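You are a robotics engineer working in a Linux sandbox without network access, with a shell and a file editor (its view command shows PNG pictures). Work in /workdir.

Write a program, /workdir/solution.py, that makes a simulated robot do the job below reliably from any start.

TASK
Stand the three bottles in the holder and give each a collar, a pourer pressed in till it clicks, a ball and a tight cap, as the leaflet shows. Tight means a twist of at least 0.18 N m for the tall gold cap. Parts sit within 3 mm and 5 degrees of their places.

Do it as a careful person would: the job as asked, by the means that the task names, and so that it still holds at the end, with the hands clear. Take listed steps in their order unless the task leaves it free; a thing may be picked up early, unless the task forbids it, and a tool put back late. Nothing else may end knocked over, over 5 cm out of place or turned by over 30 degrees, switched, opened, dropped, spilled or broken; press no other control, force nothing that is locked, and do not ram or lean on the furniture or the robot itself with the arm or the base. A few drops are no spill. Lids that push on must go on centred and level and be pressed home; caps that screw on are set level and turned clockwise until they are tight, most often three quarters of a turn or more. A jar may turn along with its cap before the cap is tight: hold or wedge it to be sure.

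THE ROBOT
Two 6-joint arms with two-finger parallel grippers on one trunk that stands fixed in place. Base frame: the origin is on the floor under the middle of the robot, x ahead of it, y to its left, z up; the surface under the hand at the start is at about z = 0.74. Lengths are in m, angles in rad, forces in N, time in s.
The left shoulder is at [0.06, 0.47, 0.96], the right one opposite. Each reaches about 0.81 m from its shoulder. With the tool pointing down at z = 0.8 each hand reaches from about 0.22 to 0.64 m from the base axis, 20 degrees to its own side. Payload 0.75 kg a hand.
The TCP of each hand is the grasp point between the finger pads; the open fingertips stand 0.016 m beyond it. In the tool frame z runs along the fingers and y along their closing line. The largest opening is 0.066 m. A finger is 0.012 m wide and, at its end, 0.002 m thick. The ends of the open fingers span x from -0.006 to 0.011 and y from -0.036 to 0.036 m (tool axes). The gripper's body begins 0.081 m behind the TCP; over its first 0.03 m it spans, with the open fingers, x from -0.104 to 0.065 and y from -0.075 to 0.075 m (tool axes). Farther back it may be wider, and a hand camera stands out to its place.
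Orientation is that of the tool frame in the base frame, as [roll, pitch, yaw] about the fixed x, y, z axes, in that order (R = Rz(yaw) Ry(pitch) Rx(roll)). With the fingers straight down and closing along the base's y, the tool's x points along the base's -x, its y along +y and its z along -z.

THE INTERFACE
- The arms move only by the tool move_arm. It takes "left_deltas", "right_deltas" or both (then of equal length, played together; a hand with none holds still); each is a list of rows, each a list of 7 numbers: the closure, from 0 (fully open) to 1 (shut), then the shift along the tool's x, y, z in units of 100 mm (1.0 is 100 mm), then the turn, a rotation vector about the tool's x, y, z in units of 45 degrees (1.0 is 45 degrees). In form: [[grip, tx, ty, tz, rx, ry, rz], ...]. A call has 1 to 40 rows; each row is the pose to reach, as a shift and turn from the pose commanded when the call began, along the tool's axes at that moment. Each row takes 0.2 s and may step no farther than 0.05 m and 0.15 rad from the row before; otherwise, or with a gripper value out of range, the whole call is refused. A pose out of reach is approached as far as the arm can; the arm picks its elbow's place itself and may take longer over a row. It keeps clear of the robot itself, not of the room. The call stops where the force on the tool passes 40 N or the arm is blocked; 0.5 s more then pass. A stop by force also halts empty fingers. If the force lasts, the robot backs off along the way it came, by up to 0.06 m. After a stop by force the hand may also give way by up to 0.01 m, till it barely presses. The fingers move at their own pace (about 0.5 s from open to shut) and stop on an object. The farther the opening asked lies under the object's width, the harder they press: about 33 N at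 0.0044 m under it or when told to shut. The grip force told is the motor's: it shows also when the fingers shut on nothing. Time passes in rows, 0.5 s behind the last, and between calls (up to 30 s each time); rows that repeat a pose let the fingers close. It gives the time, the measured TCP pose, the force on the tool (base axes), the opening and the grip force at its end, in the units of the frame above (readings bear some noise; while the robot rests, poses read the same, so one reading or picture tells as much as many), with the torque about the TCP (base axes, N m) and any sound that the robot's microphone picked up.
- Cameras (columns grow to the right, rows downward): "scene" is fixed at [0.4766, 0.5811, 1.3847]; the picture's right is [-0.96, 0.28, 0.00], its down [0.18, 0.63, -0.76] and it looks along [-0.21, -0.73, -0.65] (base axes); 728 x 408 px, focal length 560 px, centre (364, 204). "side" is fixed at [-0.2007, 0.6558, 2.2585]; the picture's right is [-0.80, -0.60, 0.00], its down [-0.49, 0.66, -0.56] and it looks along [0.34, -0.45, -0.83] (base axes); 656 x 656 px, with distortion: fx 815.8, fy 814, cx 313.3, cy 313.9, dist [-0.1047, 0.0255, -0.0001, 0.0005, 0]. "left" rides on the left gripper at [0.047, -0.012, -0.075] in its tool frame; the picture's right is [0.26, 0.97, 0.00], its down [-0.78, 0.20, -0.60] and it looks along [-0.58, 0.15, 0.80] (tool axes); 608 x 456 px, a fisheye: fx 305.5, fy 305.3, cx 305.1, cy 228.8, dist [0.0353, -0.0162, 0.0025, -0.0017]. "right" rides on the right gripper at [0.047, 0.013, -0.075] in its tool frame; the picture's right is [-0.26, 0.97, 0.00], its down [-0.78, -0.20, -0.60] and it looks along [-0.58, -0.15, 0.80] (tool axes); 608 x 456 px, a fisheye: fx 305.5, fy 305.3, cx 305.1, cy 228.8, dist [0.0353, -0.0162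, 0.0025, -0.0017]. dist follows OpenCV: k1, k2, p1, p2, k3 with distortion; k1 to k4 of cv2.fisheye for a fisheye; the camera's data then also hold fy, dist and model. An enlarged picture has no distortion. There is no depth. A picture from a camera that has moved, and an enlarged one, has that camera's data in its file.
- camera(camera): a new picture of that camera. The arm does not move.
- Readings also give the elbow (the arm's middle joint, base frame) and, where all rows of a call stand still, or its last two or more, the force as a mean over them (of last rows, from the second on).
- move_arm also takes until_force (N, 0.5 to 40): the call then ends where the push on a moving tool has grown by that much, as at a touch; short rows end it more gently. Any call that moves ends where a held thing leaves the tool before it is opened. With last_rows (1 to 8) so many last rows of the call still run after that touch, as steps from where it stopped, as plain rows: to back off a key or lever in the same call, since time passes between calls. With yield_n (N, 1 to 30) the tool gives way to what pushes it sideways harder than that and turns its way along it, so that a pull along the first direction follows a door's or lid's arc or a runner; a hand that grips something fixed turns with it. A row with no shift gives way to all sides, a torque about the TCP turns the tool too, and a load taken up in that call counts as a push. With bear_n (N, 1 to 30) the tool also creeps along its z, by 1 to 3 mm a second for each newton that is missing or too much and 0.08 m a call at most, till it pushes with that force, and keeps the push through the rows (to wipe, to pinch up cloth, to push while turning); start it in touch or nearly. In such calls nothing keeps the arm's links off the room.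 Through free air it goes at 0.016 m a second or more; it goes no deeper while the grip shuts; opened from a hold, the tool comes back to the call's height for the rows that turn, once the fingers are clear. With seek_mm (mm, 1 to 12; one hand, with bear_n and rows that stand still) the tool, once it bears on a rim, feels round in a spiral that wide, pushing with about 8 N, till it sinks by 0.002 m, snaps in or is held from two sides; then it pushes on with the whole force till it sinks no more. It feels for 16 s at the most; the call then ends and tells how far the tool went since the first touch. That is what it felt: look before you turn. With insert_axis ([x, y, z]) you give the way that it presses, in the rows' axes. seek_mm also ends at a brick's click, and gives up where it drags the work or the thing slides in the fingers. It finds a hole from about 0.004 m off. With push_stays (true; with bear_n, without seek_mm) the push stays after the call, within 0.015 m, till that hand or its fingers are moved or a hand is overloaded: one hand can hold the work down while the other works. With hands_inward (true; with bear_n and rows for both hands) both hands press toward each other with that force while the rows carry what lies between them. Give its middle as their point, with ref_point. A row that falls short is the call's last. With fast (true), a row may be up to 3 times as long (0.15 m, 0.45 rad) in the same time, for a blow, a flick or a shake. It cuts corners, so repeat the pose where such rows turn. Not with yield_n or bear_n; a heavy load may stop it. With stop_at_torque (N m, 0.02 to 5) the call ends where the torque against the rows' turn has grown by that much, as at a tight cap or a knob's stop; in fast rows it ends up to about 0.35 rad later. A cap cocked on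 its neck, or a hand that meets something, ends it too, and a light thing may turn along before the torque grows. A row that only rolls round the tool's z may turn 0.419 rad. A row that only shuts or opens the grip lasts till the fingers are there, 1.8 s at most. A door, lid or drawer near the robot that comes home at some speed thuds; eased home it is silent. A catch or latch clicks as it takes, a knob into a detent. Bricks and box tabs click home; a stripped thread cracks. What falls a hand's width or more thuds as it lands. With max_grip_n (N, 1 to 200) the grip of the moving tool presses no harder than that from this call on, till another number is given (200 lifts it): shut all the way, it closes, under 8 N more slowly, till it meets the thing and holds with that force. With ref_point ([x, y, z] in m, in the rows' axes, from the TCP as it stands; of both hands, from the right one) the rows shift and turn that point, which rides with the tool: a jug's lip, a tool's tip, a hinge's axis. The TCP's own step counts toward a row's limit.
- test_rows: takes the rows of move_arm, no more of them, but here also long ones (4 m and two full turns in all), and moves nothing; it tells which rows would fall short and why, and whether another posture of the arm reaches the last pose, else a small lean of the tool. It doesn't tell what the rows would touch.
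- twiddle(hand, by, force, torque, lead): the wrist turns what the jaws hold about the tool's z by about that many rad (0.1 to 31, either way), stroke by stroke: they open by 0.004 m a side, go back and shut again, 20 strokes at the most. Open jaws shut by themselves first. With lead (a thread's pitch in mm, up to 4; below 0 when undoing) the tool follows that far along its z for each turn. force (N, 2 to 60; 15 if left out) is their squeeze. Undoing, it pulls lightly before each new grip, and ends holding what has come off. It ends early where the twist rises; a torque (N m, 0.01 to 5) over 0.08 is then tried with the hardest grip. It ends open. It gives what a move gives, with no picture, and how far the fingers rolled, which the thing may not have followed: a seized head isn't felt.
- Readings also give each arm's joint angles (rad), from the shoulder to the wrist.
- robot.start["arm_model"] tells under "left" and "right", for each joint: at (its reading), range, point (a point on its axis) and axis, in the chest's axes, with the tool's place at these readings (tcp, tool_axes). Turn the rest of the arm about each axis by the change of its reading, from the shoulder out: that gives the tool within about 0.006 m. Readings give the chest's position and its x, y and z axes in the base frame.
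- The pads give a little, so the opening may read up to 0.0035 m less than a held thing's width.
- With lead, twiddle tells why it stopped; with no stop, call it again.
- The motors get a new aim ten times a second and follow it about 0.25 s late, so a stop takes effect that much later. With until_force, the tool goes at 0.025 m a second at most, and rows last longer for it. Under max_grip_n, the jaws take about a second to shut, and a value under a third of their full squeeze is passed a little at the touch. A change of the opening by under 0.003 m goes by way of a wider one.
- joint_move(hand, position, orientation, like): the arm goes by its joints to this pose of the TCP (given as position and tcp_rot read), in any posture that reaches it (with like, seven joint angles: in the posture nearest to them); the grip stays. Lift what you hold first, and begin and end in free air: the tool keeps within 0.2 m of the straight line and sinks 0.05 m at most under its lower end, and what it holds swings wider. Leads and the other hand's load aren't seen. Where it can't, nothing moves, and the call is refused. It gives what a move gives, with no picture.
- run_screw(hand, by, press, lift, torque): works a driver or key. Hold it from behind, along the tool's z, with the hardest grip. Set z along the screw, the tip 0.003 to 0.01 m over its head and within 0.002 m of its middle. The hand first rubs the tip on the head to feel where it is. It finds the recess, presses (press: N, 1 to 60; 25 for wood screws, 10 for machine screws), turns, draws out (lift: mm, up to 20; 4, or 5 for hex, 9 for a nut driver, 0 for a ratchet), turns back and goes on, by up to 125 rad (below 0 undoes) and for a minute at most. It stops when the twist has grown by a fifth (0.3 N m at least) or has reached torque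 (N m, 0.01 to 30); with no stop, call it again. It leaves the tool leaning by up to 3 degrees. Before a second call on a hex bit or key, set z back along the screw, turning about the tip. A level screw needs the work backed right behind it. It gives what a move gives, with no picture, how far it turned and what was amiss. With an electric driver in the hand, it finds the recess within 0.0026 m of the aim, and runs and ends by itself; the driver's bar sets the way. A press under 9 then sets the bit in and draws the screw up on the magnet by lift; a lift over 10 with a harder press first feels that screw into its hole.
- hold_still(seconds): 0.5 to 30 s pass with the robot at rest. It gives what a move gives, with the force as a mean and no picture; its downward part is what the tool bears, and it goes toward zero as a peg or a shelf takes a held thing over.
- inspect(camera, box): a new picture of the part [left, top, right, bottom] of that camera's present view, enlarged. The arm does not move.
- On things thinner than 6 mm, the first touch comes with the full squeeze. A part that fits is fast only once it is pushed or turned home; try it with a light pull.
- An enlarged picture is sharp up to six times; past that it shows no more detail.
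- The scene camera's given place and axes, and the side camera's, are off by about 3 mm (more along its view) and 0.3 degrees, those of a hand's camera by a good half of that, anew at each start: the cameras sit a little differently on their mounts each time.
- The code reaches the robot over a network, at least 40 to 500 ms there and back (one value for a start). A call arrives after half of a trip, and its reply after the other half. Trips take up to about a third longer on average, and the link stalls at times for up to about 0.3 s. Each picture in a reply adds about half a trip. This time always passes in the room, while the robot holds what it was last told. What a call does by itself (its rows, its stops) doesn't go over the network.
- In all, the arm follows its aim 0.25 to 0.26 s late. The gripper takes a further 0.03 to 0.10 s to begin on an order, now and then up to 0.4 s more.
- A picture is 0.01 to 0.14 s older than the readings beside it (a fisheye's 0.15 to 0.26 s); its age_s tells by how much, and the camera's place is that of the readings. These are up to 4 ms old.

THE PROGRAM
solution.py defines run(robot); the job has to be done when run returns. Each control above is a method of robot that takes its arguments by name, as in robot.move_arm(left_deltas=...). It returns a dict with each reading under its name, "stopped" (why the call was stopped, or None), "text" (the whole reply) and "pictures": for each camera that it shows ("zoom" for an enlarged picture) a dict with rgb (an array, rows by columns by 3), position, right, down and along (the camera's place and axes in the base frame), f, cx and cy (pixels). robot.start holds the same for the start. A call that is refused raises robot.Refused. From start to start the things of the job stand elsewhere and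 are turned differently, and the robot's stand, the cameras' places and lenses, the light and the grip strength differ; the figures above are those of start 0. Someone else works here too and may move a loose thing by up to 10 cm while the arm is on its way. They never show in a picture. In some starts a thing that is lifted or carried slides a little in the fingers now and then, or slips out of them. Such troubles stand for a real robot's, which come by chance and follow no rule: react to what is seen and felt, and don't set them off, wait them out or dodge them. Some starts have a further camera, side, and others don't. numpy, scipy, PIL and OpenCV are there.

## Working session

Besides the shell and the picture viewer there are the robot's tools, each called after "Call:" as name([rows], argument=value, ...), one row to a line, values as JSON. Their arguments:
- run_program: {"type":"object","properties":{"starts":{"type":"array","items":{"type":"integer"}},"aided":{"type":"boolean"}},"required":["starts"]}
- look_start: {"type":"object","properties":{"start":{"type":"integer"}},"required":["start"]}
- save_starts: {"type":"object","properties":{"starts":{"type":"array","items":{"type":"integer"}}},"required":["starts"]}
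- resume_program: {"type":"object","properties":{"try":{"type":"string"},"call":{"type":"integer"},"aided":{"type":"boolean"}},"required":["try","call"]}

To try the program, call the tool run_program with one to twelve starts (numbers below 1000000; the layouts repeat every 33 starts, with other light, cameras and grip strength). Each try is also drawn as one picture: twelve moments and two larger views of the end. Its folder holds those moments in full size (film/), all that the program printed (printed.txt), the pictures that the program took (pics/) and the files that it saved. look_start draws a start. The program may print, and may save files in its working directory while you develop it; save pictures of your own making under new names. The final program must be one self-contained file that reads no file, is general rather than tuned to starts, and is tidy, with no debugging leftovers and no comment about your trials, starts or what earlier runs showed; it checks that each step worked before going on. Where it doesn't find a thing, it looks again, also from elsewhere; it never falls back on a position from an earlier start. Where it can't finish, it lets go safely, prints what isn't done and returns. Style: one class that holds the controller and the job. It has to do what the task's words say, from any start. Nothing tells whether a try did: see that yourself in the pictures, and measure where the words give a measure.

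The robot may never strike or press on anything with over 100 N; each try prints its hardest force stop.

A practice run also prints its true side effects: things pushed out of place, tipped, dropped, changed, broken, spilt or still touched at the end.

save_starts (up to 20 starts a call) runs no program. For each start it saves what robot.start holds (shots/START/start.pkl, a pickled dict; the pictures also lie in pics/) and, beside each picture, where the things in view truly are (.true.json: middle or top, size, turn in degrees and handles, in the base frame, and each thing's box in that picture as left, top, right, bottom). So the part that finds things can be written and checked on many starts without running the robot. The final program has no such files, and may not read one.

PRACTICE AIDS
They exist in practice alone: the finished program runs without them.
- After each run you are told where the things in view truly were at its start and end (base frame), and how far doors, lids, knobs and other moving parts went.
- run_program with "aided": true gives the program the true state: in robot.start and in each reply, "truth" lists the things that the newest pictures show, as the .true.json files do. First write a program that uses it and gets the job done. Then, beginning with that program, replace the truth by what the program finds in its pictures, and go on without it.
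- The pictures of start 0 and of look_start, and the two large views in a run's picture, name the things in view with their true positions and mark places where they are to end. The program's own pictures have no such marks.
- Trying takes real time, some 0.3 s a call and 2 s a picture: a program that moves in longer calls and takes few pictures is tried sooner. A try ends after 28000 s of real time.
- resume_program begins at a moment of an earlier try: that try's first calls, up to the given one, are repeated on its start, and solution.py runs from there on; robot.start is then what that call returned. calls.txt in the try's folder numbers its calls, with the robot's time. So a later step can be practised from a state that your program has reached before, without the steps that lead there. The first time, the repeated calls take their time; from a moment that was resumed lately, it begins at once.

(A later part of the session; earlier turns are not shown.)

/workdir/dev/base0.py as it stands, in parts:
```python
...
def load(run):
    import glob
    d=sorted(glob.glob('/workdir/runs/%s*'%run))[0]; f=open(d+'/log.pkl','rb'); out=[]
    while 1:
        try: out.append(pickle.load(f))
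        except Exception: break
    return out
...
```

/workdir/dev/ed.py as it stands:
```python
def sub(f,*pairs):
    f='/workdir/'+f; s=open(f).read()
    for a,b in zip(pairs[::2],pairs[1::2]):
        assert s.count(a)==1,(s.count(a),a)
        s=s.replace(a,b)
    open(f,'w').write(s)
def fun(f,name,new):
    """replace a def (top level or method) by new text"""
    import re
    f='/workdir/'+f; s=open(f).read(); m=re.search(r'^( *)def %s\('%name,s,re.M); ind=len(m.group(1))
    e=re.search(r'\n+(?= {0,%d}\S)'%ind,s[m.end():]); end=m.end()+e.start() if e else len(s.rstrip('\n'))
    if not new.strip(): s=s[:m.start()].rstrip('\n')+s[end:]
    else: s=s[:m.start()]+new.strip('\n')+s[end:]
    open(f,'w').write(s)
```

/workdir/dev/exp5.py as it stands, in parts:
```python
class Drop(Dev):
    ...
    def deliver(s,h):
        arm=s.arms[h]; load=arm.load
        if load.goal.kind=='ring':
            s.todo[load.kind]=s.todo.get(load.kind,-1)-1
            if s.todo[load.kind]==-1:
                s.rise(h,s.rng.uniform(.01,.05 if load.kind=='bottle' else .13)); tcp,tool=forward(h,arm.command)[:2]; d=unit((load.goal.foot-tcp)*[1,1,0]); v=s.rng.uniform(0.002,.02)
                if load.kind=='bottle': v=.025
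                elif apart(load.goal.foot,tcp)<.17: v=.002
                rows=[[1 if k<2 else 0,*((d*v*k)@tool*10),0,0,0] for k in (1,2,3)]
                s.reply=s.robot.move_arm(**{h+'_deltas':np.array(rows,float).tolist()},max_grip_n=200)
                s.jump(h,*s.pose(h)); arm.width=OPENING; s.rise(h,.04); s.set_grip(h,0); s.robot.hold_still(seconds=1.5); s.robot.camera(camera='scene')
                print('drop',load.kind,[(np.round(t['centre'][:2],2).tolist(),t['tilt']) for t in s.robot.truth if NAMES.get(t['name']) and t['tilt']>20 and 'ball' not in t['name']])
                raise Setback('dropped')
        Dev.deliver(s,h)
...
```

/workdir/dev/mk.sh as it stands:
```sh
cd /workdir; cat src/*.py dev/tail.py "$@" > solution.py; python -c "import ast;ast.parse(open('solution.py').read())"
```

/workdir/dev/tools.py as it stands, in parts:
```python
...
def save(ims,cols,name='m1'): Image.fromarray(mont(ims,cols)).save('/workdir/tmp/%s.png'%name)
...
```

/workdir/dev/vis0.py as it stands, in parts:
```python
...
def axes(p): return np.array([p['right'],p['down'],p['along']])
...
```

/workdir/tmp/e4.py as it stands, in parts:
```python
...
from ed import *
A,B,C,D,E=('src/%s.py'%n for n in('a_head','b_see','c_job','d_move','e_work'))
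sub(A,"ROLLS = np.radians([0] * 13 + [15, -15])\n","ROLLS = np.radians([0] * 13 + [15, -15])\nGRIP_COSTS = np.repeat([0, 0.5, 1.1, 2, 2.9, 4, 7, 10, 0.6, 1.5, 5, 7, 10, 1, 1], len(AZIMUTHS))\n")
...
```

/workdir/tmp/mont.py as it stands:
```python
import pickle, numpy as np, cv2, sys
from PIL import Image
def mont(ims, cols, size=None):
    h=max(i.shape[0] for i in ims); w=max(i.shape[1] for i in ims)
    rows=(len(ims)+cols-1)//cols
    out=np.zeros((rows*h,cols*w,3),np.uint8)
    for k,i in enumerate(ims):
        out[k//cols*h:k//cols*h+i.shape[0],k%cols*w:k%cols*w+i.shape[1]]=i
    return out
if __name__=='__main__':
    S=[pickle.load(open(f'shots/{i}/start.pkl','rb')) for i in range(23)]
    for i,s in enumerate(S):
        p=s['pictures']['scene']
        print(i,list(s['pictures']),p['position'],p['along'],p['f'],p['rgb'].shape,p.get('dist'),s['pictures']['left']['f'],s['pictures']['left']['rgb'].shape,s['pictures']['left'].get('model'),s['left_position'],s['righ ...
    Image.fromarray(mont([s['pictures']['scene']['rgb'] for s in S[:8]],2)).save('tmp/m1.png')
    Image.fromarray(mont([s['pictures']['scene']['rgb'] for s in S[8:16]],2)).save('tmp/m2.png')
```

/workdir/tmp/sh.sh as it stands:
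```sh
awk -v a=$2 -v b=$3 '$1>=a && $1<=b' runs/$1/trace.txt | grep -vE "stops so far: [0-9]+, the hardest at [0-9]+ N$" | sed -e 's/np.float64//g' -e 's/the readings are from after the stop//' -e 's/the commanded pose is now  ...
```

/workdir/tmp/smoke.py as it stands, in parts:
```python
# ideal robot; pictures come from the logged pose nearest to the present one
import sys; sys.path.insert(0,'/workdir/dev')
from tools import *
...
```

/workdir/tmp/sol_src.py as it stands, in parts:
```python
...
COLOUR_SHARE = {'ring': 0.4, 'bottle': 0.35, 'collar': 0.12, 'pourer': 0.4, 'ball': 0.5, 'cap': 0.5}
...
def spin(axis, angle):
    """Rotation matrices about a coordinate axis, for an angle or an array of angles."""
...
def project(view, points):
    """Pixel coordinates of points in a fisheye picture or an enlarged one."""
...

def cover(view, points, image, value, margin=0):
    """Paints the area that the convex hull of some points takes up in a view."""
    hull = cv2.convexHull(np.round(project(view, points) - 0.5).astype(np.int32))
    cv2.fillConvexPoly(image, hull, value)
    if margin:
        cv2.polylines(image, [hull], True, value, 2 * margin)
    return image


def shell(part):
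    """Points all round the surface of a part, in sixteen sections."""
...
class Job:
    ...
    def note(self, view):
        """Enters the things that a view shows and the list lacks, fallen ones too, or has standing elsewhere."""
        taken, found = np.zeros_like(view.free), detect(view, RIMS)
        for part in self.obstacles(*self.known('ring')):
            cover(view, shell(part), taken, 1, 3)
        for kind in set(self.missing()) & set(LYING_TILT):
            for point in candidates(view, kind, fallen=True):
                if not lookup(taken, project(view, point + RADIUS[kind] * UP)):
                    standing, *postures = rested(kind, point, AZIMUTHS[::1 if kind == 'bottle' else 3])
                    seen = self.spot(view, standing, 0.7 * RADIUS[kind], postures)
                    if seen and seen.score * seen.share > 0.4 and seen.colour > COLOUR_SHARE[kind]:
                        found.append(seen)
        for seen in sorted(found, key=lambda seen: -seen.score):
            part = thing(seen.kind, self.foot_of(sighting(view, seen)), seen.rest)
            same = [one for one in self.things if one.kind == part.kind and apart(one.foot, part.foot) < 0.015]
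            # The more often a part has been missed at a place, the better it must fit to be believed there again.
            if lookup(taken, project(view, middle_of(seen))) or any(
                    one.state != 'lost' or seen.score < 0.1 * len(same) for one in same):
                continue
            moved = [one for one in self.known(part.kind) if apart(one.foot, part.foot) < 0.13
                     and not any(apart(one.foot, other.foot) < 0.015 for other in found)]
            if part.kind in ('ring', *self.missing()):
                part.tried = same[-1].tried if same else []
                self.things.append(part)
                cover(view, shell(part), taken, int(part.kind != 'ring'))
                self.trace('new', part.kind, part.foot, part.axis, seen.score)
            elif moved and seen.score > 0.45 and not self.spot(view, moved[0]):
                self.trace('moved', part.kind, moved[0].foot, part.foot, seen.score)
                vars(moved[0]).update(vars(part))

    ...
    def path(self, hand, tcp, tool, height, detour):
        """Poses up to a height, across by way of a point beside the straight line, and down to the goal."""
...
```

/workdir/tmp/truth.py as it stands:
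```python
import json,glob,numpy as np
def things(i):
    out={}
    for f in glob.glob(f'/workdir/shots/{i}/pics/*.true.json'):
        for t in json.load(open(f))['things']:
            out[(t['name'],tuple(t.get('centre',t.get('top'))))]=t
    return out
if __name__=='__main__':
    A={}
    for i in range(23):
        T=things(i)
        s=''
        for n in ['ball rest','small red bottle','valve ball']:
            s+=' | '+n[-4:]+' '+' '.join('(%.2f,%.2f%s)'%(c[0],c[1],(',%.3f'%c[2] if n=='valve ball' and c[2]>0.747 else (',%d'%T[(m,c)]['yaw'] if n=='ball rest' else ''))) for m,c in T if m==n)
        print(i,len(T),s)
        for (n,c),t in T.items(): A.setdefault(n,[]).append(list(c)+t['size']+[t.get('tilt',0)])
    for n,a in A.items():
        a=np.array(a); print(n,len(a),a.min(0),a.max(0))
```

View /workdir/tmp/m1.png

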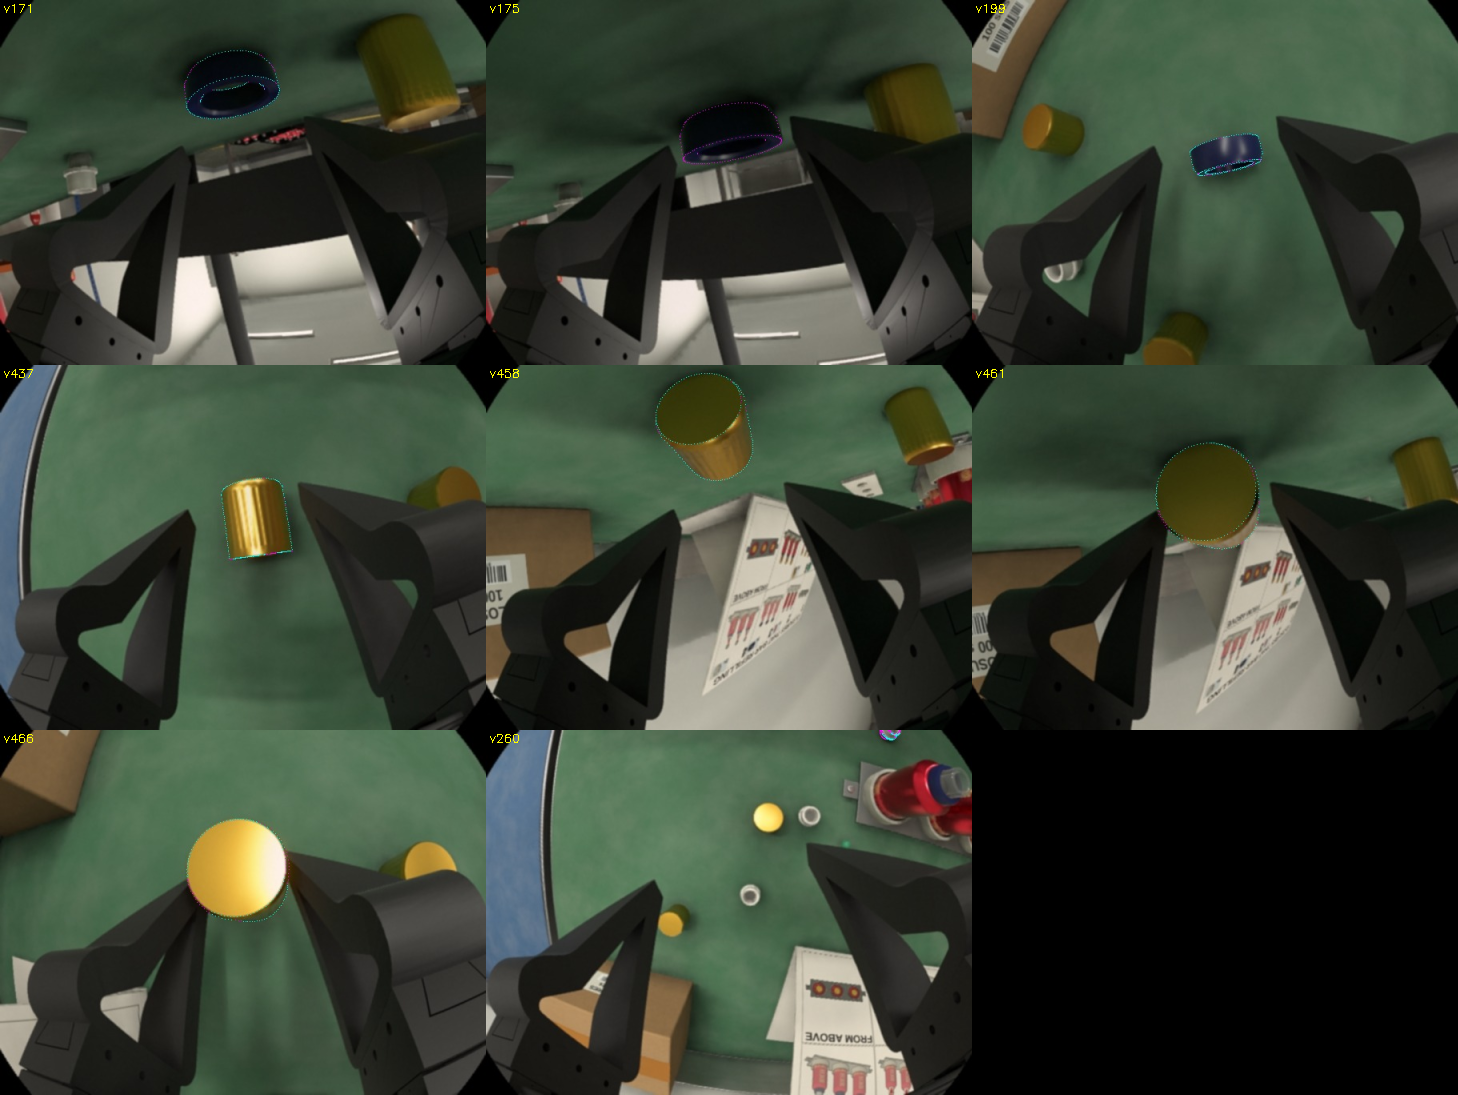

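```bash
cd /workdir; cat > tmp/e5.py <<'E'
import sys; sys.path.insert(0,'/workdir/dev')
from ed import *
A,B,C,D,E=('src/%s.py'%n for n in('a_head','b_see','c_job','d_move','e_work'))
fun(B,'cover','''
def cover(view, points, image, value, margin=0):
    """Paints the area that the convex hull of some points takes up in a view."""
    ahead = points[(points - view.eye) @ view.axes[2] > 0]
    if len(ahead):
        hull = cv2.convexHull(np.round(project(view, ahead) - 0.5).astype(np.int32))
        cv2.fillConvexPoly(image, hull, value)
        cv2.polylines(image, [hull], True, value, max(2 * margin, 1))
    return image
''')
sub(D,"if seen and seen.score * seen.share > 0.4 and seen.colour > COLOUR_SHARE[kind]:","if seen and seen.score * seen.share > 0.4 and seen.colour > COLOUR_SHARE[kind] and seen.on_mat > 0.2:",
"key=lambda seen: -seen.score)","key=lambda seen: -seen.score - 0.1 * seen.rest[2] - 0.2 * seen.on_mat)")
sub('dev/exp5.py',"if load.kind=='bottle': v=.025","if load.kind=='bottle': v=.03; d=spin(2,s.rng.uniform(-1,1))@d","s.rng.uniform(.01,.05 if load.kind=='bottle' else .13)","s.rng.uniform(.02,.13)")
E
python tmp/e5.py; sh dev/mk.sh dev/exp5.py
```

```text
(no output)
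```

Call:
run_program(starts=[15,2,7,9,14,45], aided=true)

```text
start 15: the program ran to its end; ended at 1813 s after 423 calls; force stops 0; side effects: none; picture: runs/029_start15/film.png
truly, at the start (base frame, m): small red bottle middle [0.479, 0.165, 0.815], turned 76.0 degrees; neck collar middle [0.445, -0.292, 0.746], turned 148.0 degrees; valve ball middle [0.611, -0.286, 0.746], turned -31.0 degrees; small red bottle middle [0.572, 0.136, 0.815], turned 155.0 degrees; neck collar middle [0.547, -0.415, 0.746], turned 99.0 degrees; valve ball middle [0.513, -0.339, 0.746], turned 101.0 degrees; small red bottle middle [0.268, 0.017, 0.815], turned 29.0 degrees; neck collar middle [0.277, -0.222, 0.746], turned 95.0 degrees; valve ball middle [0.363, 0.06, 0.746], turned -149.0 degrees; pourer middle [0.251, -0.137, 0.753], turned 116.0 degrees; tall gold cap middle [0.322, -0.115, 0.759], turned -43.0 degrees; pourer middle [0.341, -0.487, 0.753], turned -15.0 degrees; tall gold cap middle [0.518, 0.044, 0.759], turned -74.0 degrees; pourer middle [0.55, -0.289, 0.753], turned 47.0 degrees; tall gold cap middle [0.31, -0.426, 0.759], turned -150.0 degrees; ball rest middle [0.535, -0.13, 0.744], turned -90.0 degrees
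truly, at the end (base frame, m): small red bottle middle [0.499, 0.028, 0.77], turned -143.0 degrees; neck collar middle [0.445, -0.292, 0.746], turned 148.0 degrees; valve ball middle [0.611, -0.286, 0.746], turned -31.0 degrees; small red bottle middle [0.41, -0.008, 0.821], turned 143.0 degrees; neck collar middle [0.547, -0.415, 0.746], turned 99.0 degrees; valve ball middle [0.513, -0.339, 0.746], turned 101.0 degrees; small red bottle middle [0.41, -0.192, 0.821], turned 0.0 degrees; neck collar middle [0.277, -0.222, 0.746], turned 95.0 degrees; valve ball middle [0.363, 0.06, 0.746], turned -149.0 degrees; pourer middle [0.251, -0.137, 0.753], turned 116.0 degrees; tall gold cap middle [0.322, -0.115, 0.759], turned -43.0 degrees; pourer middle [0.341, -0.487, 0.753], turned -15.0 degrees; tall gold cap middle [0.425, -0.387, 0.759], turned -142.0 degrees; pourer middle [0.55, -0.289, 0.753], turned 47.0 degrees; tall gold cap middle [0.31, -0.426, 0.759], turned -150.0 degrees
drop bottle [([0.55, 0.07], 90)]
Trying again: dropped.
Trying again: no grip is found for a bottle.
Trying again: no grip is found for a bottle.
Trying again: no grip is found for a bottle.
Trying again: no grip is found for a bottle.
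Trying again: no grip is found for a bottle.
Trying again: no grip is found for a bottle.
Trying again: no grip is found for a bottle.
Trying again: no grip is found for a bottle.
Trying again: no grip is found for a bottle.
Trying again: no grip is found for a bottle.
Trying again: no grip is found for a bottle.
Trying again: no grip is found for a bottle.
Trying again: no grip is found for a bottle.
Trying again: no grip is found for a bottle.
Not done: bottle place 1 has no collar; bottle place 1 has no pourer; bottle place 1 has no ball; bottle place 1 has no cap; bottle place 2 has no bottle; bottle place 2 has no collar; bottle place 2 has no pourer; bottle place 2 has no ball; bottle place 2 has no cap; bottle place 3 has no collar; bottle place 3 has no pourer; bottle place 3 has no ball; bottle place 3 has no cap.

start 2: the program ran to its end; ended at 1862 s after 696 calls; force stops 0; side effects: none; picture: runs/029_start2/film.png
truly, at the start (base frame, m): small red bottle middle [0.259, 0.01, 0.815], turned 25.0 degrees; neck collar middle [0.514, -0.193, 0.746], turned 164.0 degrees; valve ball middle [0.372, -0.227, 0.746], turned -39.0 degrees; small red bottle middle [0.52, 0.094, 0.815], turned -154.0 degrees; neck collar middle [0.345, -0.511, 0.746], turned 42.0 degrees; valve ball middle [0.458, -0.109, 0.746], turned -171.0 degrees; small red bottle middle [0.252, 0.133, 0.815], turned 22.0 degrees; neck collar middle [0.22, -0.605, 0.746], turned -107.0 degrees; valve ball middle [0.409, -0.419, 0.746], turned -154.0 degrees; pourer middle [0.329, -0.447, 0.753], turned 96.0 degrees; tall gold cap middle [0.418, -0.019, 0.759], turned -46.0 degrees; pourer middle [0.386, -0.374, 0.753], turned 45.0 degrees; tall gold cap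 middle [0.503, -0.42, 0.759], turned 78.0 degrees; pourer middle [0.52, -0.486, 0.753], turned -166.0 degrees; tall gold cap middle [0.268, -0.401, 0.759], turned 84.0 degrees; ball rest middle [0.435, -0.23, 0.744], turned -90.0 degrees
truly, at the end (base frame, m): small red bottle middle [0.31, -0.2, 0.821], turned 5.0 degrees; neck collar middle [0.31, -0.2, 0.872], turned -173.0 degrees; valve ball middle [0.31, -0.293, 0.906], turned -27.0 degrees; small red bottle middle [0.309, -0.108, 0.821], turned 176.0 degrees; neck collar middle [0.31, -0.292, 0.872], turned 83.0 degrees; valve ball middle [0.311, -0.2, 0.906], turned -166.0 degrees; small red bottle middle [0.31, -0.293, 0.821], turned -97.0 degrees; neck collar middle [0.309, -0.108, 0.872], turned -27.0 degrees; valve ball middle [0.309, -0.108, 0.906], turned -44.0 degrees; pourer middle [0.31, -0.2, 0.898], turned 138.0 degrees; tall gold cap middle [0.31, -0.2, 0.906], turned 75.0 degrees; pourer middle [0.309, -0.108, 0.898], turned 85.0 degrees; tall gold cap middle [0.309, -0.108, 0.906], turned 127.0 degrees; pourer middle [0.31, -0.293, 0.898], turned -123.0 degrees; tall gold cap middle [0.31, -0.293, 0.906], turned 93.0 degrees
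drop bottle [([0.35, -0.0], 90)]
Trying again: dropped.
Trying again: a bottle is not where it was.
drop collar []
Trying again: dropped.
drop pourer [([0.4, -0.43], 68)]
Trying again: dropped.
Trying again: a pourer has moved.
Trying again: a pourer is not where it was.
Trying again: a pourer is not where it was.
Trying again: no grip is found for a pourer.
Trying again: a pourer is not where it was.
Trying again: a pourer is not where it was.
Trying again: a pourer is not where it was.
Trying again: no grip is found for a pourer.
Trying again: no grip is found for a pourer.
Trying again: a pourer is not where it was.
Trying again: no grip is found for a pourer.
Trying again: a pourer is not where it was.
Trying again: a pourer is not where it was.
Trying again: a pourer is not where it was.
Trying again: no grip is found for a pourer.
Trying again: a pourer is not where it was.
Trying again: no grip is found for a pourer.
Trying again: a pourer is not where it was.
Trying again: a pourer is not where it was.
Trying again: a pourer is not where it was.
drop ball []
Trying again: dropped.
Trying again: a ball is not where it was.
drop cap [([0.42, -0.02], 90)]
Trying again: dropped.
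All three bottles are finished.

start 7: the program ran to its end; ended at 897 s after 516 calls; force stops 0; side effects: none; picture: runs/029_start7/film.png
truly, at the start (base frame, m): small red bottle middle [0.478, 0.228, 0.815], turned 170.0 degrees; neck collar middle [0.428, -0.139, 0.746], turned 0.0 degrees; valve ball middle [0.406, 0.083, 0.746], turned -123.0 degrees; small red bottle middle [0.225, 0.008, 0.815], turned 22.0 degrees; neck collar middle [0.273, -0.133, 0.746], turned 170.0 degrees; valve ball middle [0.283, 0.099, 0.746], turned -101.0 degrees; small red bottle middle [0.382, 0.162, 0.815], turned -105.0 degrees; neck collar middle [0.509, -0.529, 0.746], turned 18.0 degrees; valve ball middle [0.327, -0.431, 0.746], turned 34.0 degrees; pourer middle [0.421, -0.272, 0.753], turned 109.0 degrees; tall gold cap middle [0.364, -0.379, 0.759], turned -166.0 degrees; pourer middle [0.6, -0.344, 0.753], turned -17.0 degrees; tall gold cap middle [0.483, -0.294, 0.759], turned 163.0 degrees; pourer middle [0.281, -0.289, 0.753], turned 74.0 degrees; tall gold cap middle [0.55, -0.227, 0.759], turned -105.0 degrees; ball rest middle [0.485, -0.13, 0.744], turned -90.0 degrees
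truly, at the end (base frame, m): small red bottle middle [0.359, -0.1, 0.821], turned 129.0 degrees; neck collar middle [0.359, -0.099, 0.872], turned 9.0 degrees; valve ball middle [0.36, -0.008, 0.906], turned -100.0 degrees; small red bottle middle [0.361, -0.192, 0.821], turned -7.0 degrees; neck collar middle [0.361, -0.192, 0.872], turned 152.0 degrees; valve ball middle [0.359, -0.101, 0.906], turned -114.0 degrees; small red bottle middle [0.36, -0.009, 0.821], turned 105.0 degrees; neck collar middle [0.36, -0.009, 0.872], turned 87.0 degrees; valve ball middle [0.36, -0.192, 0.906], turned 52.0 degrees; pourer middle [0.361, -0.192, 0.898], turned 120.0 degrees; tall gold cap middle [0.359, -0.1, 0.906], turned -5.0 degrees; pourer middle [0.359, -0.1, 0.898], turned 21.0 degrees; tall gold cap middle [0.361, -0.192, 0.906], turned -177.0 degrees; pourer middle [0.36, -0.009, 0.898], turned -89.0 degrees; tall gold cap middle [0.36, -0.009, 0.906], turned -76.0 degrees
drop bottle []
Trying again: dropped.
Trying again: something is in the way of the left hand.
Trying again: something is in the way of the left hand.
drop collar []
Trying again: dropped.
drop pourer [([0.46, -0.26], 68)]
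Trying again: dropped.
drop ball []
Trying again: dropped.
drop cap [([0.34, -0.36], 90)]
Trying again: dropped.
All three bottles are finished.

start 9: the program ran to its end; ended at 703 s after 238 calls; force stops 0; side effects: none; picture: runs/029_start9/film.png
truly, at the start (base frame, m): small red bottle middle [0.508, 0.09, 0.815], turned -175.0 degrees; neck collar middle [0.469, -0.31, 0.746], turned 76.0 degrees; valve ball middle [0.295, 0.178, 0.746], turned -60.0 degrees; small red bottle middle [0.378, 0.235, 0.815], turned 37.0 degrees; neck collar middle [0.28, -0.325, 0.746], turned -162.0 degrees; valve ball middle [0.398, -0.329, 0.746], turned -151.0 degrees; small red bottle middle [0.246, 0.07, 0.815], turned 156.0 degrees; neck collar middle [0.303, -0.228, 0.746], turned 20.0 degrees; valve ball middle [0.583, -0.37, 0.746], turned 20.0 degrees; pourer middle [0.442, 0.048, 0.753], turned 74.0 degrees; tall gold cap middle [0.21, -0.074, 0.759], turned 52.0 degrees; pourer middle [0.548, -0.435, 0.753], turned 104.0 degrees; tall gold cap middle [0.451, -0.206, 0.759], turned 24.0 degrees; pourer middle [0.246, -0.386, 0.753], turned -101.0 degrees; tall gold cap middle [0.535, -0.275, 0.759], turned -152.0 degrees; ball rest middle [0.485, -0.08, 0.744], turned -90.0 degrees
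truly, at the end (base frame, m): small red bottle middle [0.427, 0.239, 0.769], turned 150.0 degrees; neck collar middle [0.469, -0.31, 0.746], turned 76.0 degrees; valve ball middle [0.295, 0.178, 0.746], turned -60.0 degrees; small red bottle middle [0.36, 0.042, 0.821], turned 17.0 degrees; neck collar middle [0.28, -0.325, 0.746], turned -162.0 degrees; valve ball middle [0.398, -0.329, 0.746], turned -151.0 degrees; small red bottle middle [0.359, -0.142, 0.821], turned 137.0 degrees; neck collar middle [0.303, -0.228, 0.746], turned 20.0 degrees; valve ball middle [0.583, -0.37, 0.746], turned 20.0 degrees; pourer middle [0.554, 0.239, 0.753], turned 93.0 degrees; tall gold cap middle [0.21, -0.074, 0.759], turned 52.0 degrees; pourer middle [0.548, -0.435, 0.753], turned 104.0 degrees; tall gold cap middle [0.451, -0.206, 0.759], turned 24.0 degrees; pourer middle [0.246, -0.386, 0.753], turned -101.0 degrees; tall gold cap middle [0.535, -0.275, 0.759], turned -152.0 degrees
drop bottle [([0.41, 0.18], 90)]
Trying again: dropped.
Trying again: a bottle has moved.
Trying again: a bottle has moved.
Trying again: a bottle has moved.
Trying again: a bottle has moved.
Trying again: a bottle has moved.
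Trying again: a bottle has moved.
Trying again: a bottle has moved.
Trying again: a bottle has moved.
Trying again: a bottle has moved.
Trying again: a bottle has moved.
Trying again: a bottle has moved.
Trying again: a bottle has moved.
Trying again: a bottle has moved.
Trying again: a bottle has moved.
Trying again: a bottle has moved.
Trying again: a bottle has moved.
Trying again: a bottle has moved.
Trying again: a bottle has moved.
Trying again: a bottle has moved.
Trying again: a bottle has moved.
Trying again: a bottle has moved.
Trying again: a bottle has moved.
Trying again: a bottle has moved.
Trying again: a bottle has moved.
Trying again: a bottle has moved.
Trying again: a bottle has moved.
Trying again: a bottle has moved.
Trying again: a bottle has moved.
Trying again: a bottle has moved.
Trying again: a bottle has moved.
Trying again: a bottle has moved.
Trying again: a bottle has moved.
Trying again: a bottle has moved.
Trying again: a bottle has moved.
Trying again: a bottle has moved.
Trying again: a bottle has moved.
Trying again: a bottle has moved.
Trying again: a bottle has moved.
Trying again: a bottle has moved.
Not done: bottle place 1 has no collar; bottle place 1 has no pourer; bottle place 1 has no ball; bottle place 1 has no cap; bottle place 2 has no bottle; bottle place 2 has no collar; bottle place 2 has no pourer; bottle place 2 has no ball; bottle place 2 has no cap; bottle place 3 has no collar; bottle place 3 has no pourer; bottle place 3 has no ball; bottle place 3 has no cap.

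start 14: the program ran to its end; ended at 861 s after 522 calls; force stops 0; side effects: none; picture: runs/029_start14/film.png
truly, at the start (base frame, m): small red bottle middle [0.304, -0.065, 0.815], turned -22.0 degrees; neck collar middle [0.248, -0.204, 0.746], turned -46.0 degrees; valve ball middle [0.323, -0.146, 0.746], turned 69.0 degrees; small red bottle middle [0.306, 0.128, 0.815], turned 50.0 degrees; neck collar middle [0.36, -0.323, 0.746], turned -84.0 degrees; valve ball middle [0.331, 0.028, 0.746], turned -69.0 degrees; small red bottle middle [0.509, 0.12, 0.815], turned 129.0 degrees; neck collar middle [0.493, -0.204, 0.746], turned -110.0 degrees; valve ball middle [0.39, -0.268, 0.746], turned 140.0 degrees; pourer middle [0.489, -0.278, 0.753], turned -76.0 degrees; tall gold cap middle [0.345, -0.462, 0.759], turned 112.0 degrees; pourer middle [0.327, -0.204, 0.753], turned 120.0 degrees; tall gold cap middle [0.595, -0.248, 0.759], turned 97.0 degrees; pourer middle [0.398, -0.468, 0.753], turned 92.0 degrees; tall gold cap middle [0.625, -0.417, 0.759], turned -69.0 degrees; ball rest middle [0.535, -0.08, 0.744], turned -90.0 degrees
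truly, at the end (base frame, m): small red bottle middle [0.41, -0.143, 0.821], turned -42.0 degrees; neck collar middle [0.411, 0.042, 0.872], turned 156.0 degrees; valve ball middle [0.41, -0.049, 0.906], turned 72.0 degrees; small red bottle middle [0.41, 0.042, 0.821], turned 132.0 degrees; neck collar middle [0.411, -0.142, 0.872], turned -75.0 degrees; valve ball middle [0.41, 0.042, 0.906], turned 37.0 degrees; small red bottle middle [0.41, -0.05, 0.821], turned 120.0 degrees; neck collar middle [0.409, -0.05, 0.872], turned -90.0 degrees; valve ball middle [0.41, -0.143, 0.906], turned 169.0 degrees; pourer middle [0.41, 0.042, 0.898], turned 55.0 degrees; tall gold cap middle [0.41, -0.143, 0.906], turned 154.0 degrees; pourer middle [0.41, -0.143, 0.898], turned 131.0 degrees; tall gold cap middle [0.41, 0.042, 0.906], turned 121.0 degrees; pourer middle [0.41, -0.05, 0.898], turned 155.0 degrees; tall gold cap middle [0.41, -0.05, 0.906], turned -18.0 degrees
Trying again: the left arm was stopped: stopped in row 2 (left hand): the held thing left the tool; the commanded pose is now the measured one.
Trying again: a bottle did not go in.
Trying again: a bottle did not go in.
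drop collar []
Trying again: dropped.
drop pourer [([0.36, -0.23], 180)]
Trying again: dropped.
Trying again: a pourer has moved.
Trying again: a pourer has moved.
Trying again: a pourer is not where it was.
drop ball []
Trying again: dropped.
drop cap []
Trying again: dropped.
All three bottles are finished.

start 45: the program ran to its end; ended at 1917 s after 739 calls; force stops 2, the hardest at 40 N; side effects: none; picture: runs/029_start45/film.png
truly, at the start (base frame, m): small red bottle middle [0.275, 0.126, 0.815], turned 104.0 degrees; neck collar middle [0.215, -0.479, 0.746], turned -107.0 degrees; valve ball middle [0.373, -0.058, 0.752], turned 41.0 degrees; small red bottle middle [0.399, 0.151, 0.815], turned 162.0 degrees; neck collar middle [0.301, -0.353, 0.746], turned 22.0 degrees; valve ball middle [0.549, -0.227, 0.746], turned -70.0 degrees; small red bottle middle [0.229, 0.293, 0.815], turned 151.0 degrees; neck collar middle [0.421, -0.408, 0.746], turned 109.0 degrees; valve ball middle [0.428, -0.12, 0.746], turned -153.0 degrees; pourer middle [0.227, -0.142, 0.753], turned 162.0 degrees; tall gold cap middle [0.275, -0.267, 0.759], turned -136.0 degrees; pourer middle [0.569, -0.067, 0.753], turned 81.0 degrees; tall gold cap middle [0.636, -0.384, 0.759], turned 144.0 degrees; pourer middle [0.484, -0.282, 0.753], turned 95.0 degrees; tall gold cap middle [0.367, -0.326, 0.759], turned 147.0 degrees; ball rest middle [0.485, -0.13, 0.744], turned -90.0 degrees
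truly, at the end (base frame, m): small red bottle middle [0.36, -0.193, 0.821], turned 69.0 degrees; neck collar middle [0.36, -0.192, 0.872], turned -46.0 degrees; valve ball middle [0.375, -0.058, 0.752], turned 48.0 degrees; small red bottle middle [0.36, -0.1, 0.821], turned 144.0 degrees; neck collar middle [0.36, -0.009, 0.872], turned 52.0 degrees; valve ball middle [0.36, -0.008, 0.906], turned -60.0 degrees; small red bottle middle [0.36, -0.009, 0.821], turned 142.0 degrees; neck collar middle [0.359, -0.101, 0.872], turned 154.0 degrees; valve ball middle [0.359, -0.101, 0.906], turned -132.0 degrees; pourer middle [0.36, -0.193, 0.898], turned 153.0 degrees; tall gold cap middle [0.275, -0.267, 0.759], turned -136.0 degrees; pourer middle [0.36, -0.009, 0.898], turned 127.0 degrees; tall gold cap middle [0.636, -0.384, 0.759], turned 144.0 degrees; pourer middle [0.36, -0.1, 0.898], turned 126.0 degrees; tall gold cap middle [0.367, -0.326, 0.759], turned 147.0 degrees
Trying again: a ball is not between the fingers.
Trying again: something is in the way of the right hand.
Trying again: the fingers missed a ball.
Trying again: a ball is not where it was.
Trying again: something is in the way of the right hand.
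Trying again: the right arm was stopped: stopped in row 2 (right hand): the force on the tool passed its limit at 40 N (the readings are from after the stop); the commanded pose is now the measured one.
Trying again: a ball is not between the fingers.
Trying again: something is in the way of the right hand.
Trying again: a ball is not where it was.
Trying again: something is in the way of the right hand.
Trying again: a ball is not where it was.
Trying again: the right arm was stopped: stopped in row 2 (right hand): the force on the tool passed its limit at 40 N (the readings are from after the stop); the commanded pose is now the measured one.
Trying again: something is in the way of the right hand.
Trying again: something is in the way of the right hand.
Trying again: the fingers missed a ball.
Trying again: a ball is not between the fingers.
Trying again: a ball is not between the fingers.
Trying again: the fingers missed a ball.
drop bottle [([0.24, 0.01], 90)]
Trying again: dropped.
Trying again: a bottle has moved.
Trying again: a bottle has moved.
Trying again: a bottle has moved.
Trying again: a bottle is not where it was.
Trying again: a bottle has moved.
drop collar []
Trying again: dropped.
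drop pourer [([0.61, -0.03], 64)]
Trying again: dropped.
Trying again: a pourer is not where it was.
Trying again: a pourer is not where it was.
Trying again: a pourer is not between the fingers.
Trying again: a ball is not where it was.
Trying again: no grip is found for a ball.
Trying again: no grip is found for a ball.
Not done: bottle place 1 has no cap; bottle place 2 has no cap; bottle place 3 has no ball; bottle place 3 has no cap.
```

```bash
cd /workdir; sh tmp/sh.sh 029_start45 19 75 190 | grep -vE "follow|route|group"
```

```text
19 46/107 PICK right ball [ 0.375 -0.058 0.74 ] [0. 0. 1.] lean 0.0 az 260 cost 20.6 ball [ 0.512 -0.43 0.74 ] [0. 0. 1.]
22 82/138 spot ball [ 0.375 -0.058 0.74 ] d [-0.7 -2.5 5.2] score 0.68 share 0.90 col 0.94
22 82/138 spot ring [ 0.362 -0.009 0.746] d [-0.7 -1.3 0.2] score 0.59 share 0.72 col 0.47
22 82/139 spot ring [ 0.362 -0.101 0.746] d [-0.5 -0.9 0.4] score 0.80 share 0.44 col 0.54
22 82/144 PICK right ball [ 0.375 -0.06 0.746] [0. 0. 1.] lean 0.0 az 260 cost 15.1 ball [ 0.554 -0.346 0.74 ] [0. 0. 1.]
24 91/154 spot ball [ 0.375 -0.06 0.746] d [0.8 0.2 0.5] score 0.67 share 1.00 col 0.93
24 91/154 spot ring [ 0.362 -0.01 0.746] d [-0.1 -0.2 0.3] score 0.73 share 0.69 col 0.36
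24 91/154 spot ring [ 0.362 -0.102 0.746] d [-0.1 -0.3 0.4] score 0.69 share 0.35 col 0.60
24 91/154 settle [1. 2.6 0. ]
25 93/156 settle [ 0.3 -0.6 0.3]
27 95/159 spot ball [ 0.375 -0.06 0.746] d [ 0.3 -0.2 -0.2] score 0.56 share 1.00 col 0.20
27 95/159 SETBACK a ball is not between the fingers
28 97/167 PICK right ball [ 0.375 -0.06 0.746] [0. 0. 1.] lean 0.0 az 90 cost 15.2 ball [ 0.554 -0.346 0.74 ] [0. 0. 1.]
30 108/181 spot ball [ 0.375 -0.06 0.746] d [ 0.7 0.3 -0.6] score 0.55 share 0.56 col 0.82
30 108/182 spot ring [ 0.362 -0.01 0.746] d [0.6 0.3 0.5] score 0.70 share 0.49 col 0.55
30 108/182 spot ring [ 0.362 -0.102 0.746] d [0.1 0.2 1. ] score 0.69 share 0.62 col 0.98
30 108/182 settle [1.1 1.7 0. ]
31 110/184 settle [1. 1.4 2.3]
33 112/188 spot ball [ 0.376 -0.06 0.746] d [ 0. 0.6 -0.7] score 0.58 share 0.56 col 0.61
33 112/188 settle [ -1.5 -0.8 -11.8]
34 114/189 SETBACK something is in the way of the right hand
35 115/197 PICK right ball [ 0.376 -0.059 0.746] [0. 0. 1.] lean 0.0 az 90 cost 16.8 ball [ 0.512 -0.388 0.74 ] [0. 0. 1.]
37 123/205 spot ball [ 0.376 -0.059 0.746] d [-0.9 -0.4 -0.5] score 0.52 share 0.65 col 0.91
37 123/205 spot ring [ 0.362 -0.01 0.746] d [-0.6 -0.3 0.3] score 0.68 share 0.48 col 0.44
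37 123/205 spot ring [ 0.362 -0.102 0.746] d [-0.4 -0.1 0.7] score 0.64 share 0.61 col 0.95
37 123/205 settle [-2. -0. 0.]
39 125/209 spot ball [ 0.375 -0.06 0.746] d [-0.3 0.9 -1. ] score 0.59 share 0.60 col 0.71
39 125/209 settle [-1. 0.6 -3.5]
40 127/211 settle [-1.3 0.4 -3.4]
41 128/212 settle [-1.4 0.4 -3.4]
42 129/214 settle [-1.5 0.4 -3.3]
44 136/221 SETBACK the fingers missed a ball
47 140/233 PICK right ball [ 0.375 -0.06 0.746] [0. 0. 1.] lean 0.0 az 90 cost 19.0 ball [ 0.554 -0.346 0.74 ] [0. 0. 1.]
49 148/243 spot ball [ 0.375 -0.06 0.746] d [8.2 3.5 2.4] score 0.18 share 1.00 col 0.00
49 148/243 SETBACK a ball is not where it was
52 154/253 new ball [ 0.371 -0.06 0.74 ] [0. 0. 1.] 0.38764654273242566
52 154/259 PICK right ball [ 0.371 -0.06 0.74 ] [0. 0. 1.] lean 0.0 az 260 cost 26.0 ball [ 0.554 -0.388 0.74 ] [0. 0. 1.]
54 168/272 spot ball [ 0.371 -0.06 0.74 ] d [-0.6 -0.2 7.1] score 0.66 share 1.00 col 0.99
54 168/273 spot ring [ 0.362 -0.01 0.746] d [0. 0.3 0.4] score 0.61 share 0.70 col 0.55
54 168/273 spot ring [ 0.362 -0.102 0.746] d [0.3 0.3 0.6] score 0.78 share 0.45 col 0.62
54 168/279 PICK right ball [ 0.37 -0.06 0.746] [0. 0. 1.] lean 0.0 az 260 cost 15.9 ball [ 0.554 -0.346 0.74 ] [0. 0. 1.]
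56 177/289 spot ball [ 0.37 -0.06 0.746] d [0.4 0.2 0.2] score 0.57 share 1.00 col 0.93
56 177/290 spot ring [ 0.361 -0.01 0.746] d [0.8 0.7 0.4] score 0.74 share 0.75 col 0.37
56 177/290 spot ring [ 0.362 -0.102 0.746] d [0.7 0.9 0.7] score 0.71 share 0.40 col 0.66
56 177/290 settle [-2.5 -3. 0. ]
57 179/291 settle [1.2 0.4 0.7]
59 181/295 spot ball [ 0.37 -0.06 0.746] d [-0.1 0. 0.4] score 0.58 share 1.00 col 0.30
59 181/295 settle [ -1.7 -2.5 -11.7]
60 182/297 SETBACK something is in the way of the right hand
61 184/304 PICK right ball [ 0.37 -0.06 0.746] [0. 0. 1.] lean 0.14 az 270 cost 16.9 ball [ 0.554 -0.346 0.74 ] [0. 0. 1.]
63 191/314 spot ball [ 0.37 -0.06 0.746] d [-0.1 -1. -1.2] score 0.48 share 1.00 col 0.86
63 191/314 spot ring [ 0.362 -0.01 0.746] d [-0. -0.1 0.6] score 0.75 share 0.60 col 0.38
63 191/314 spot ring [ 0.362 -0.102 0.746] d [-0.1 -0.5 0.4] score 0.82 share 0.41 col 0.63
63 191/314 settle [-0.7 1.3 0. ]
65 194/318 spot ball [ 0.37 -0.061 0.746] d [0.8 1.4 1.8] score 0.46 share 1.00 col 0.83
65 194/318 settle [ -1.2 1.7 -20.1]
66 195/320 TEXT move_arm stopped in row 2 (right hand): the force on the tool passed its limit at 40 N (); 
66 195/320 SETBACK the right arm was stopped: stopped in row 2 (right hand): the force on the tool passed its limit at 40 N (); 
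68 198/329 PICK right ball [ 0.371 -0.06 0.747] [0. 0. 1.] lean 0.0 az 260 cost 17.5 ball [ 0.512 -0.43 0.74 ] [0. 0. 1.]
70 206/340 spot ball [ 0.371 -0.06 0.747] d [-0.4 0.4 1.1] score 0.58 share 1.00 col 0.96
70 206/340 spot ring [ 0.362 -0.01 0.746] d [-0.3 -0.5 0.5] score 0.73 share 0.72 col 0.36
70 206/340 spot ring [ 0.362 -0.102 0.746] d [-0.3 -0.2 0.6] score 0.69 share 0.38 col 0.66
70 206/340 settle [ 0.3 -1.9 0. ]
72 209/345 spot ball [ 0.37 -0.06 0.746] d [0.6 1.4 2.2] score 0.61 share 1.00 col 0.01
72 209/345 SETBACK a ball is not between the fingers
73 211/354 PICK right ball [ 0.37 -0.06 0.746] [0. 0. 1.] lean 0.28 az 280 cost 18.2 ball [ 0.554 -0.346 0.74 ] [0. 0. 1.]
75 220/364 spot ball [ 0.37 -0.06 0.746] d [0.2 0.5 1.4] score 0.68 share 0.62 col 0.89
75 220/365 spot ring [ 0.362 -0.011 0.746] d [0.5 0.2 0.6] score 0.72 share 0.58 col 0.52
75 220/365 spot ring [ 0.362 -0.102 0.746] d [ 0.5 -0.2 0.5] score 0.76 share 0.45 col 0.61
75 220/365 settle [ 0.5 -1.2 0. ]
```

```bash
cd /workdir; R=runs/029_start45; python - <<'E'
import sys; sys.path.insert(0,'/workdir/dev')
from tools import *
ims=[]
for n in (24,27,30,33,39,59):
    im=np.array(Image.open('/workdir/runs/029_start45/v%03d.jpg'%n))[0:280,150:470]; im=cv2.resize(im,None,fx=1.8,fy=1.8,interpolation=cv2.INTER_CUBIC); cv2.putText(im,str(n),(3,14),0,.5,(255,255,0)); ims.append(im)
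save(ims,3)
E
sh tmp/sh.sh 029_start45 25 43 120 | grep follow
```

```text
25 93/156 follow r miss [ 0. -2. 2. -4. -1. -1.] ...+-- F [-1.5, -1.6, 2.7] w 0.0249
26 95/158 follow r miss [-2. 8. -6. 2. 3. -2.] .++.-. F [0.2, 1.4, 5.9] w 0.0249
28 97/161 follow r miss [-1. -5. 0. -1. -1. -1.] .--.+. F [-0.7, -1.9, -7.5] w 0.0249
29 108/179 follow r miss [ 1. 2. -3. -1. -4. 2.] .++.-. F [-4.8, -6.0, 3.9] w 0.0249
31 110/184 follow r miss [-0. -5. 1. 1. -6. -1.] ....-. F [-3.1, -4.1, 3.2] w 0.0249
32 112/186 follow r miss [ -0. 12. 6. 3. -12. 8.] .+..-. F [-3.0, -2.9, 15.6] w 0.0258
34 114/189 follow r miss [ 1. 21. 2. 2. -17. 9.] .++.-. F [-1.7, -5.7, 21.3] w 0.0259
35 115/191 follow r miss [ 0. 0. -7. -0. 4. -3.] .--.+. F [-0.8, -0.4, -8.4] w 0.0249
36 123/202 follow r miss [ 0. -5. -1. 5. 8. 3.] .++.-- F [-2.1, -1.8, 5.4] w 0.0249
38 125/207 follow r miss [ 1. -1. -0. 1. 4. 1.] .+..-. F [-6.4, -7.9, 7.2] w 0.0251
40 127/211 follow r miss [ 2. 7. -1. -0. -3. 4.] ++.+-. F [-16.3, -19.9, 8.4] w 0.0255
41 128/212 follow r miss [ 2. 6. 0. 0. -4. 5.] ....-. F [-14.6, -18.5, 9.7] w 0.0258
42 129/214 follow r miss [ 2. 5. 3. 1. -6. 9.] ....-. F [-18.2, -23.7, 11.7] w 0.0258
43 130/215 follow r miss [ 3. 2. 7. -0. -8. 13.] +.+.-. F [7.2, 4.6, 15.2] w 0.0262
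```

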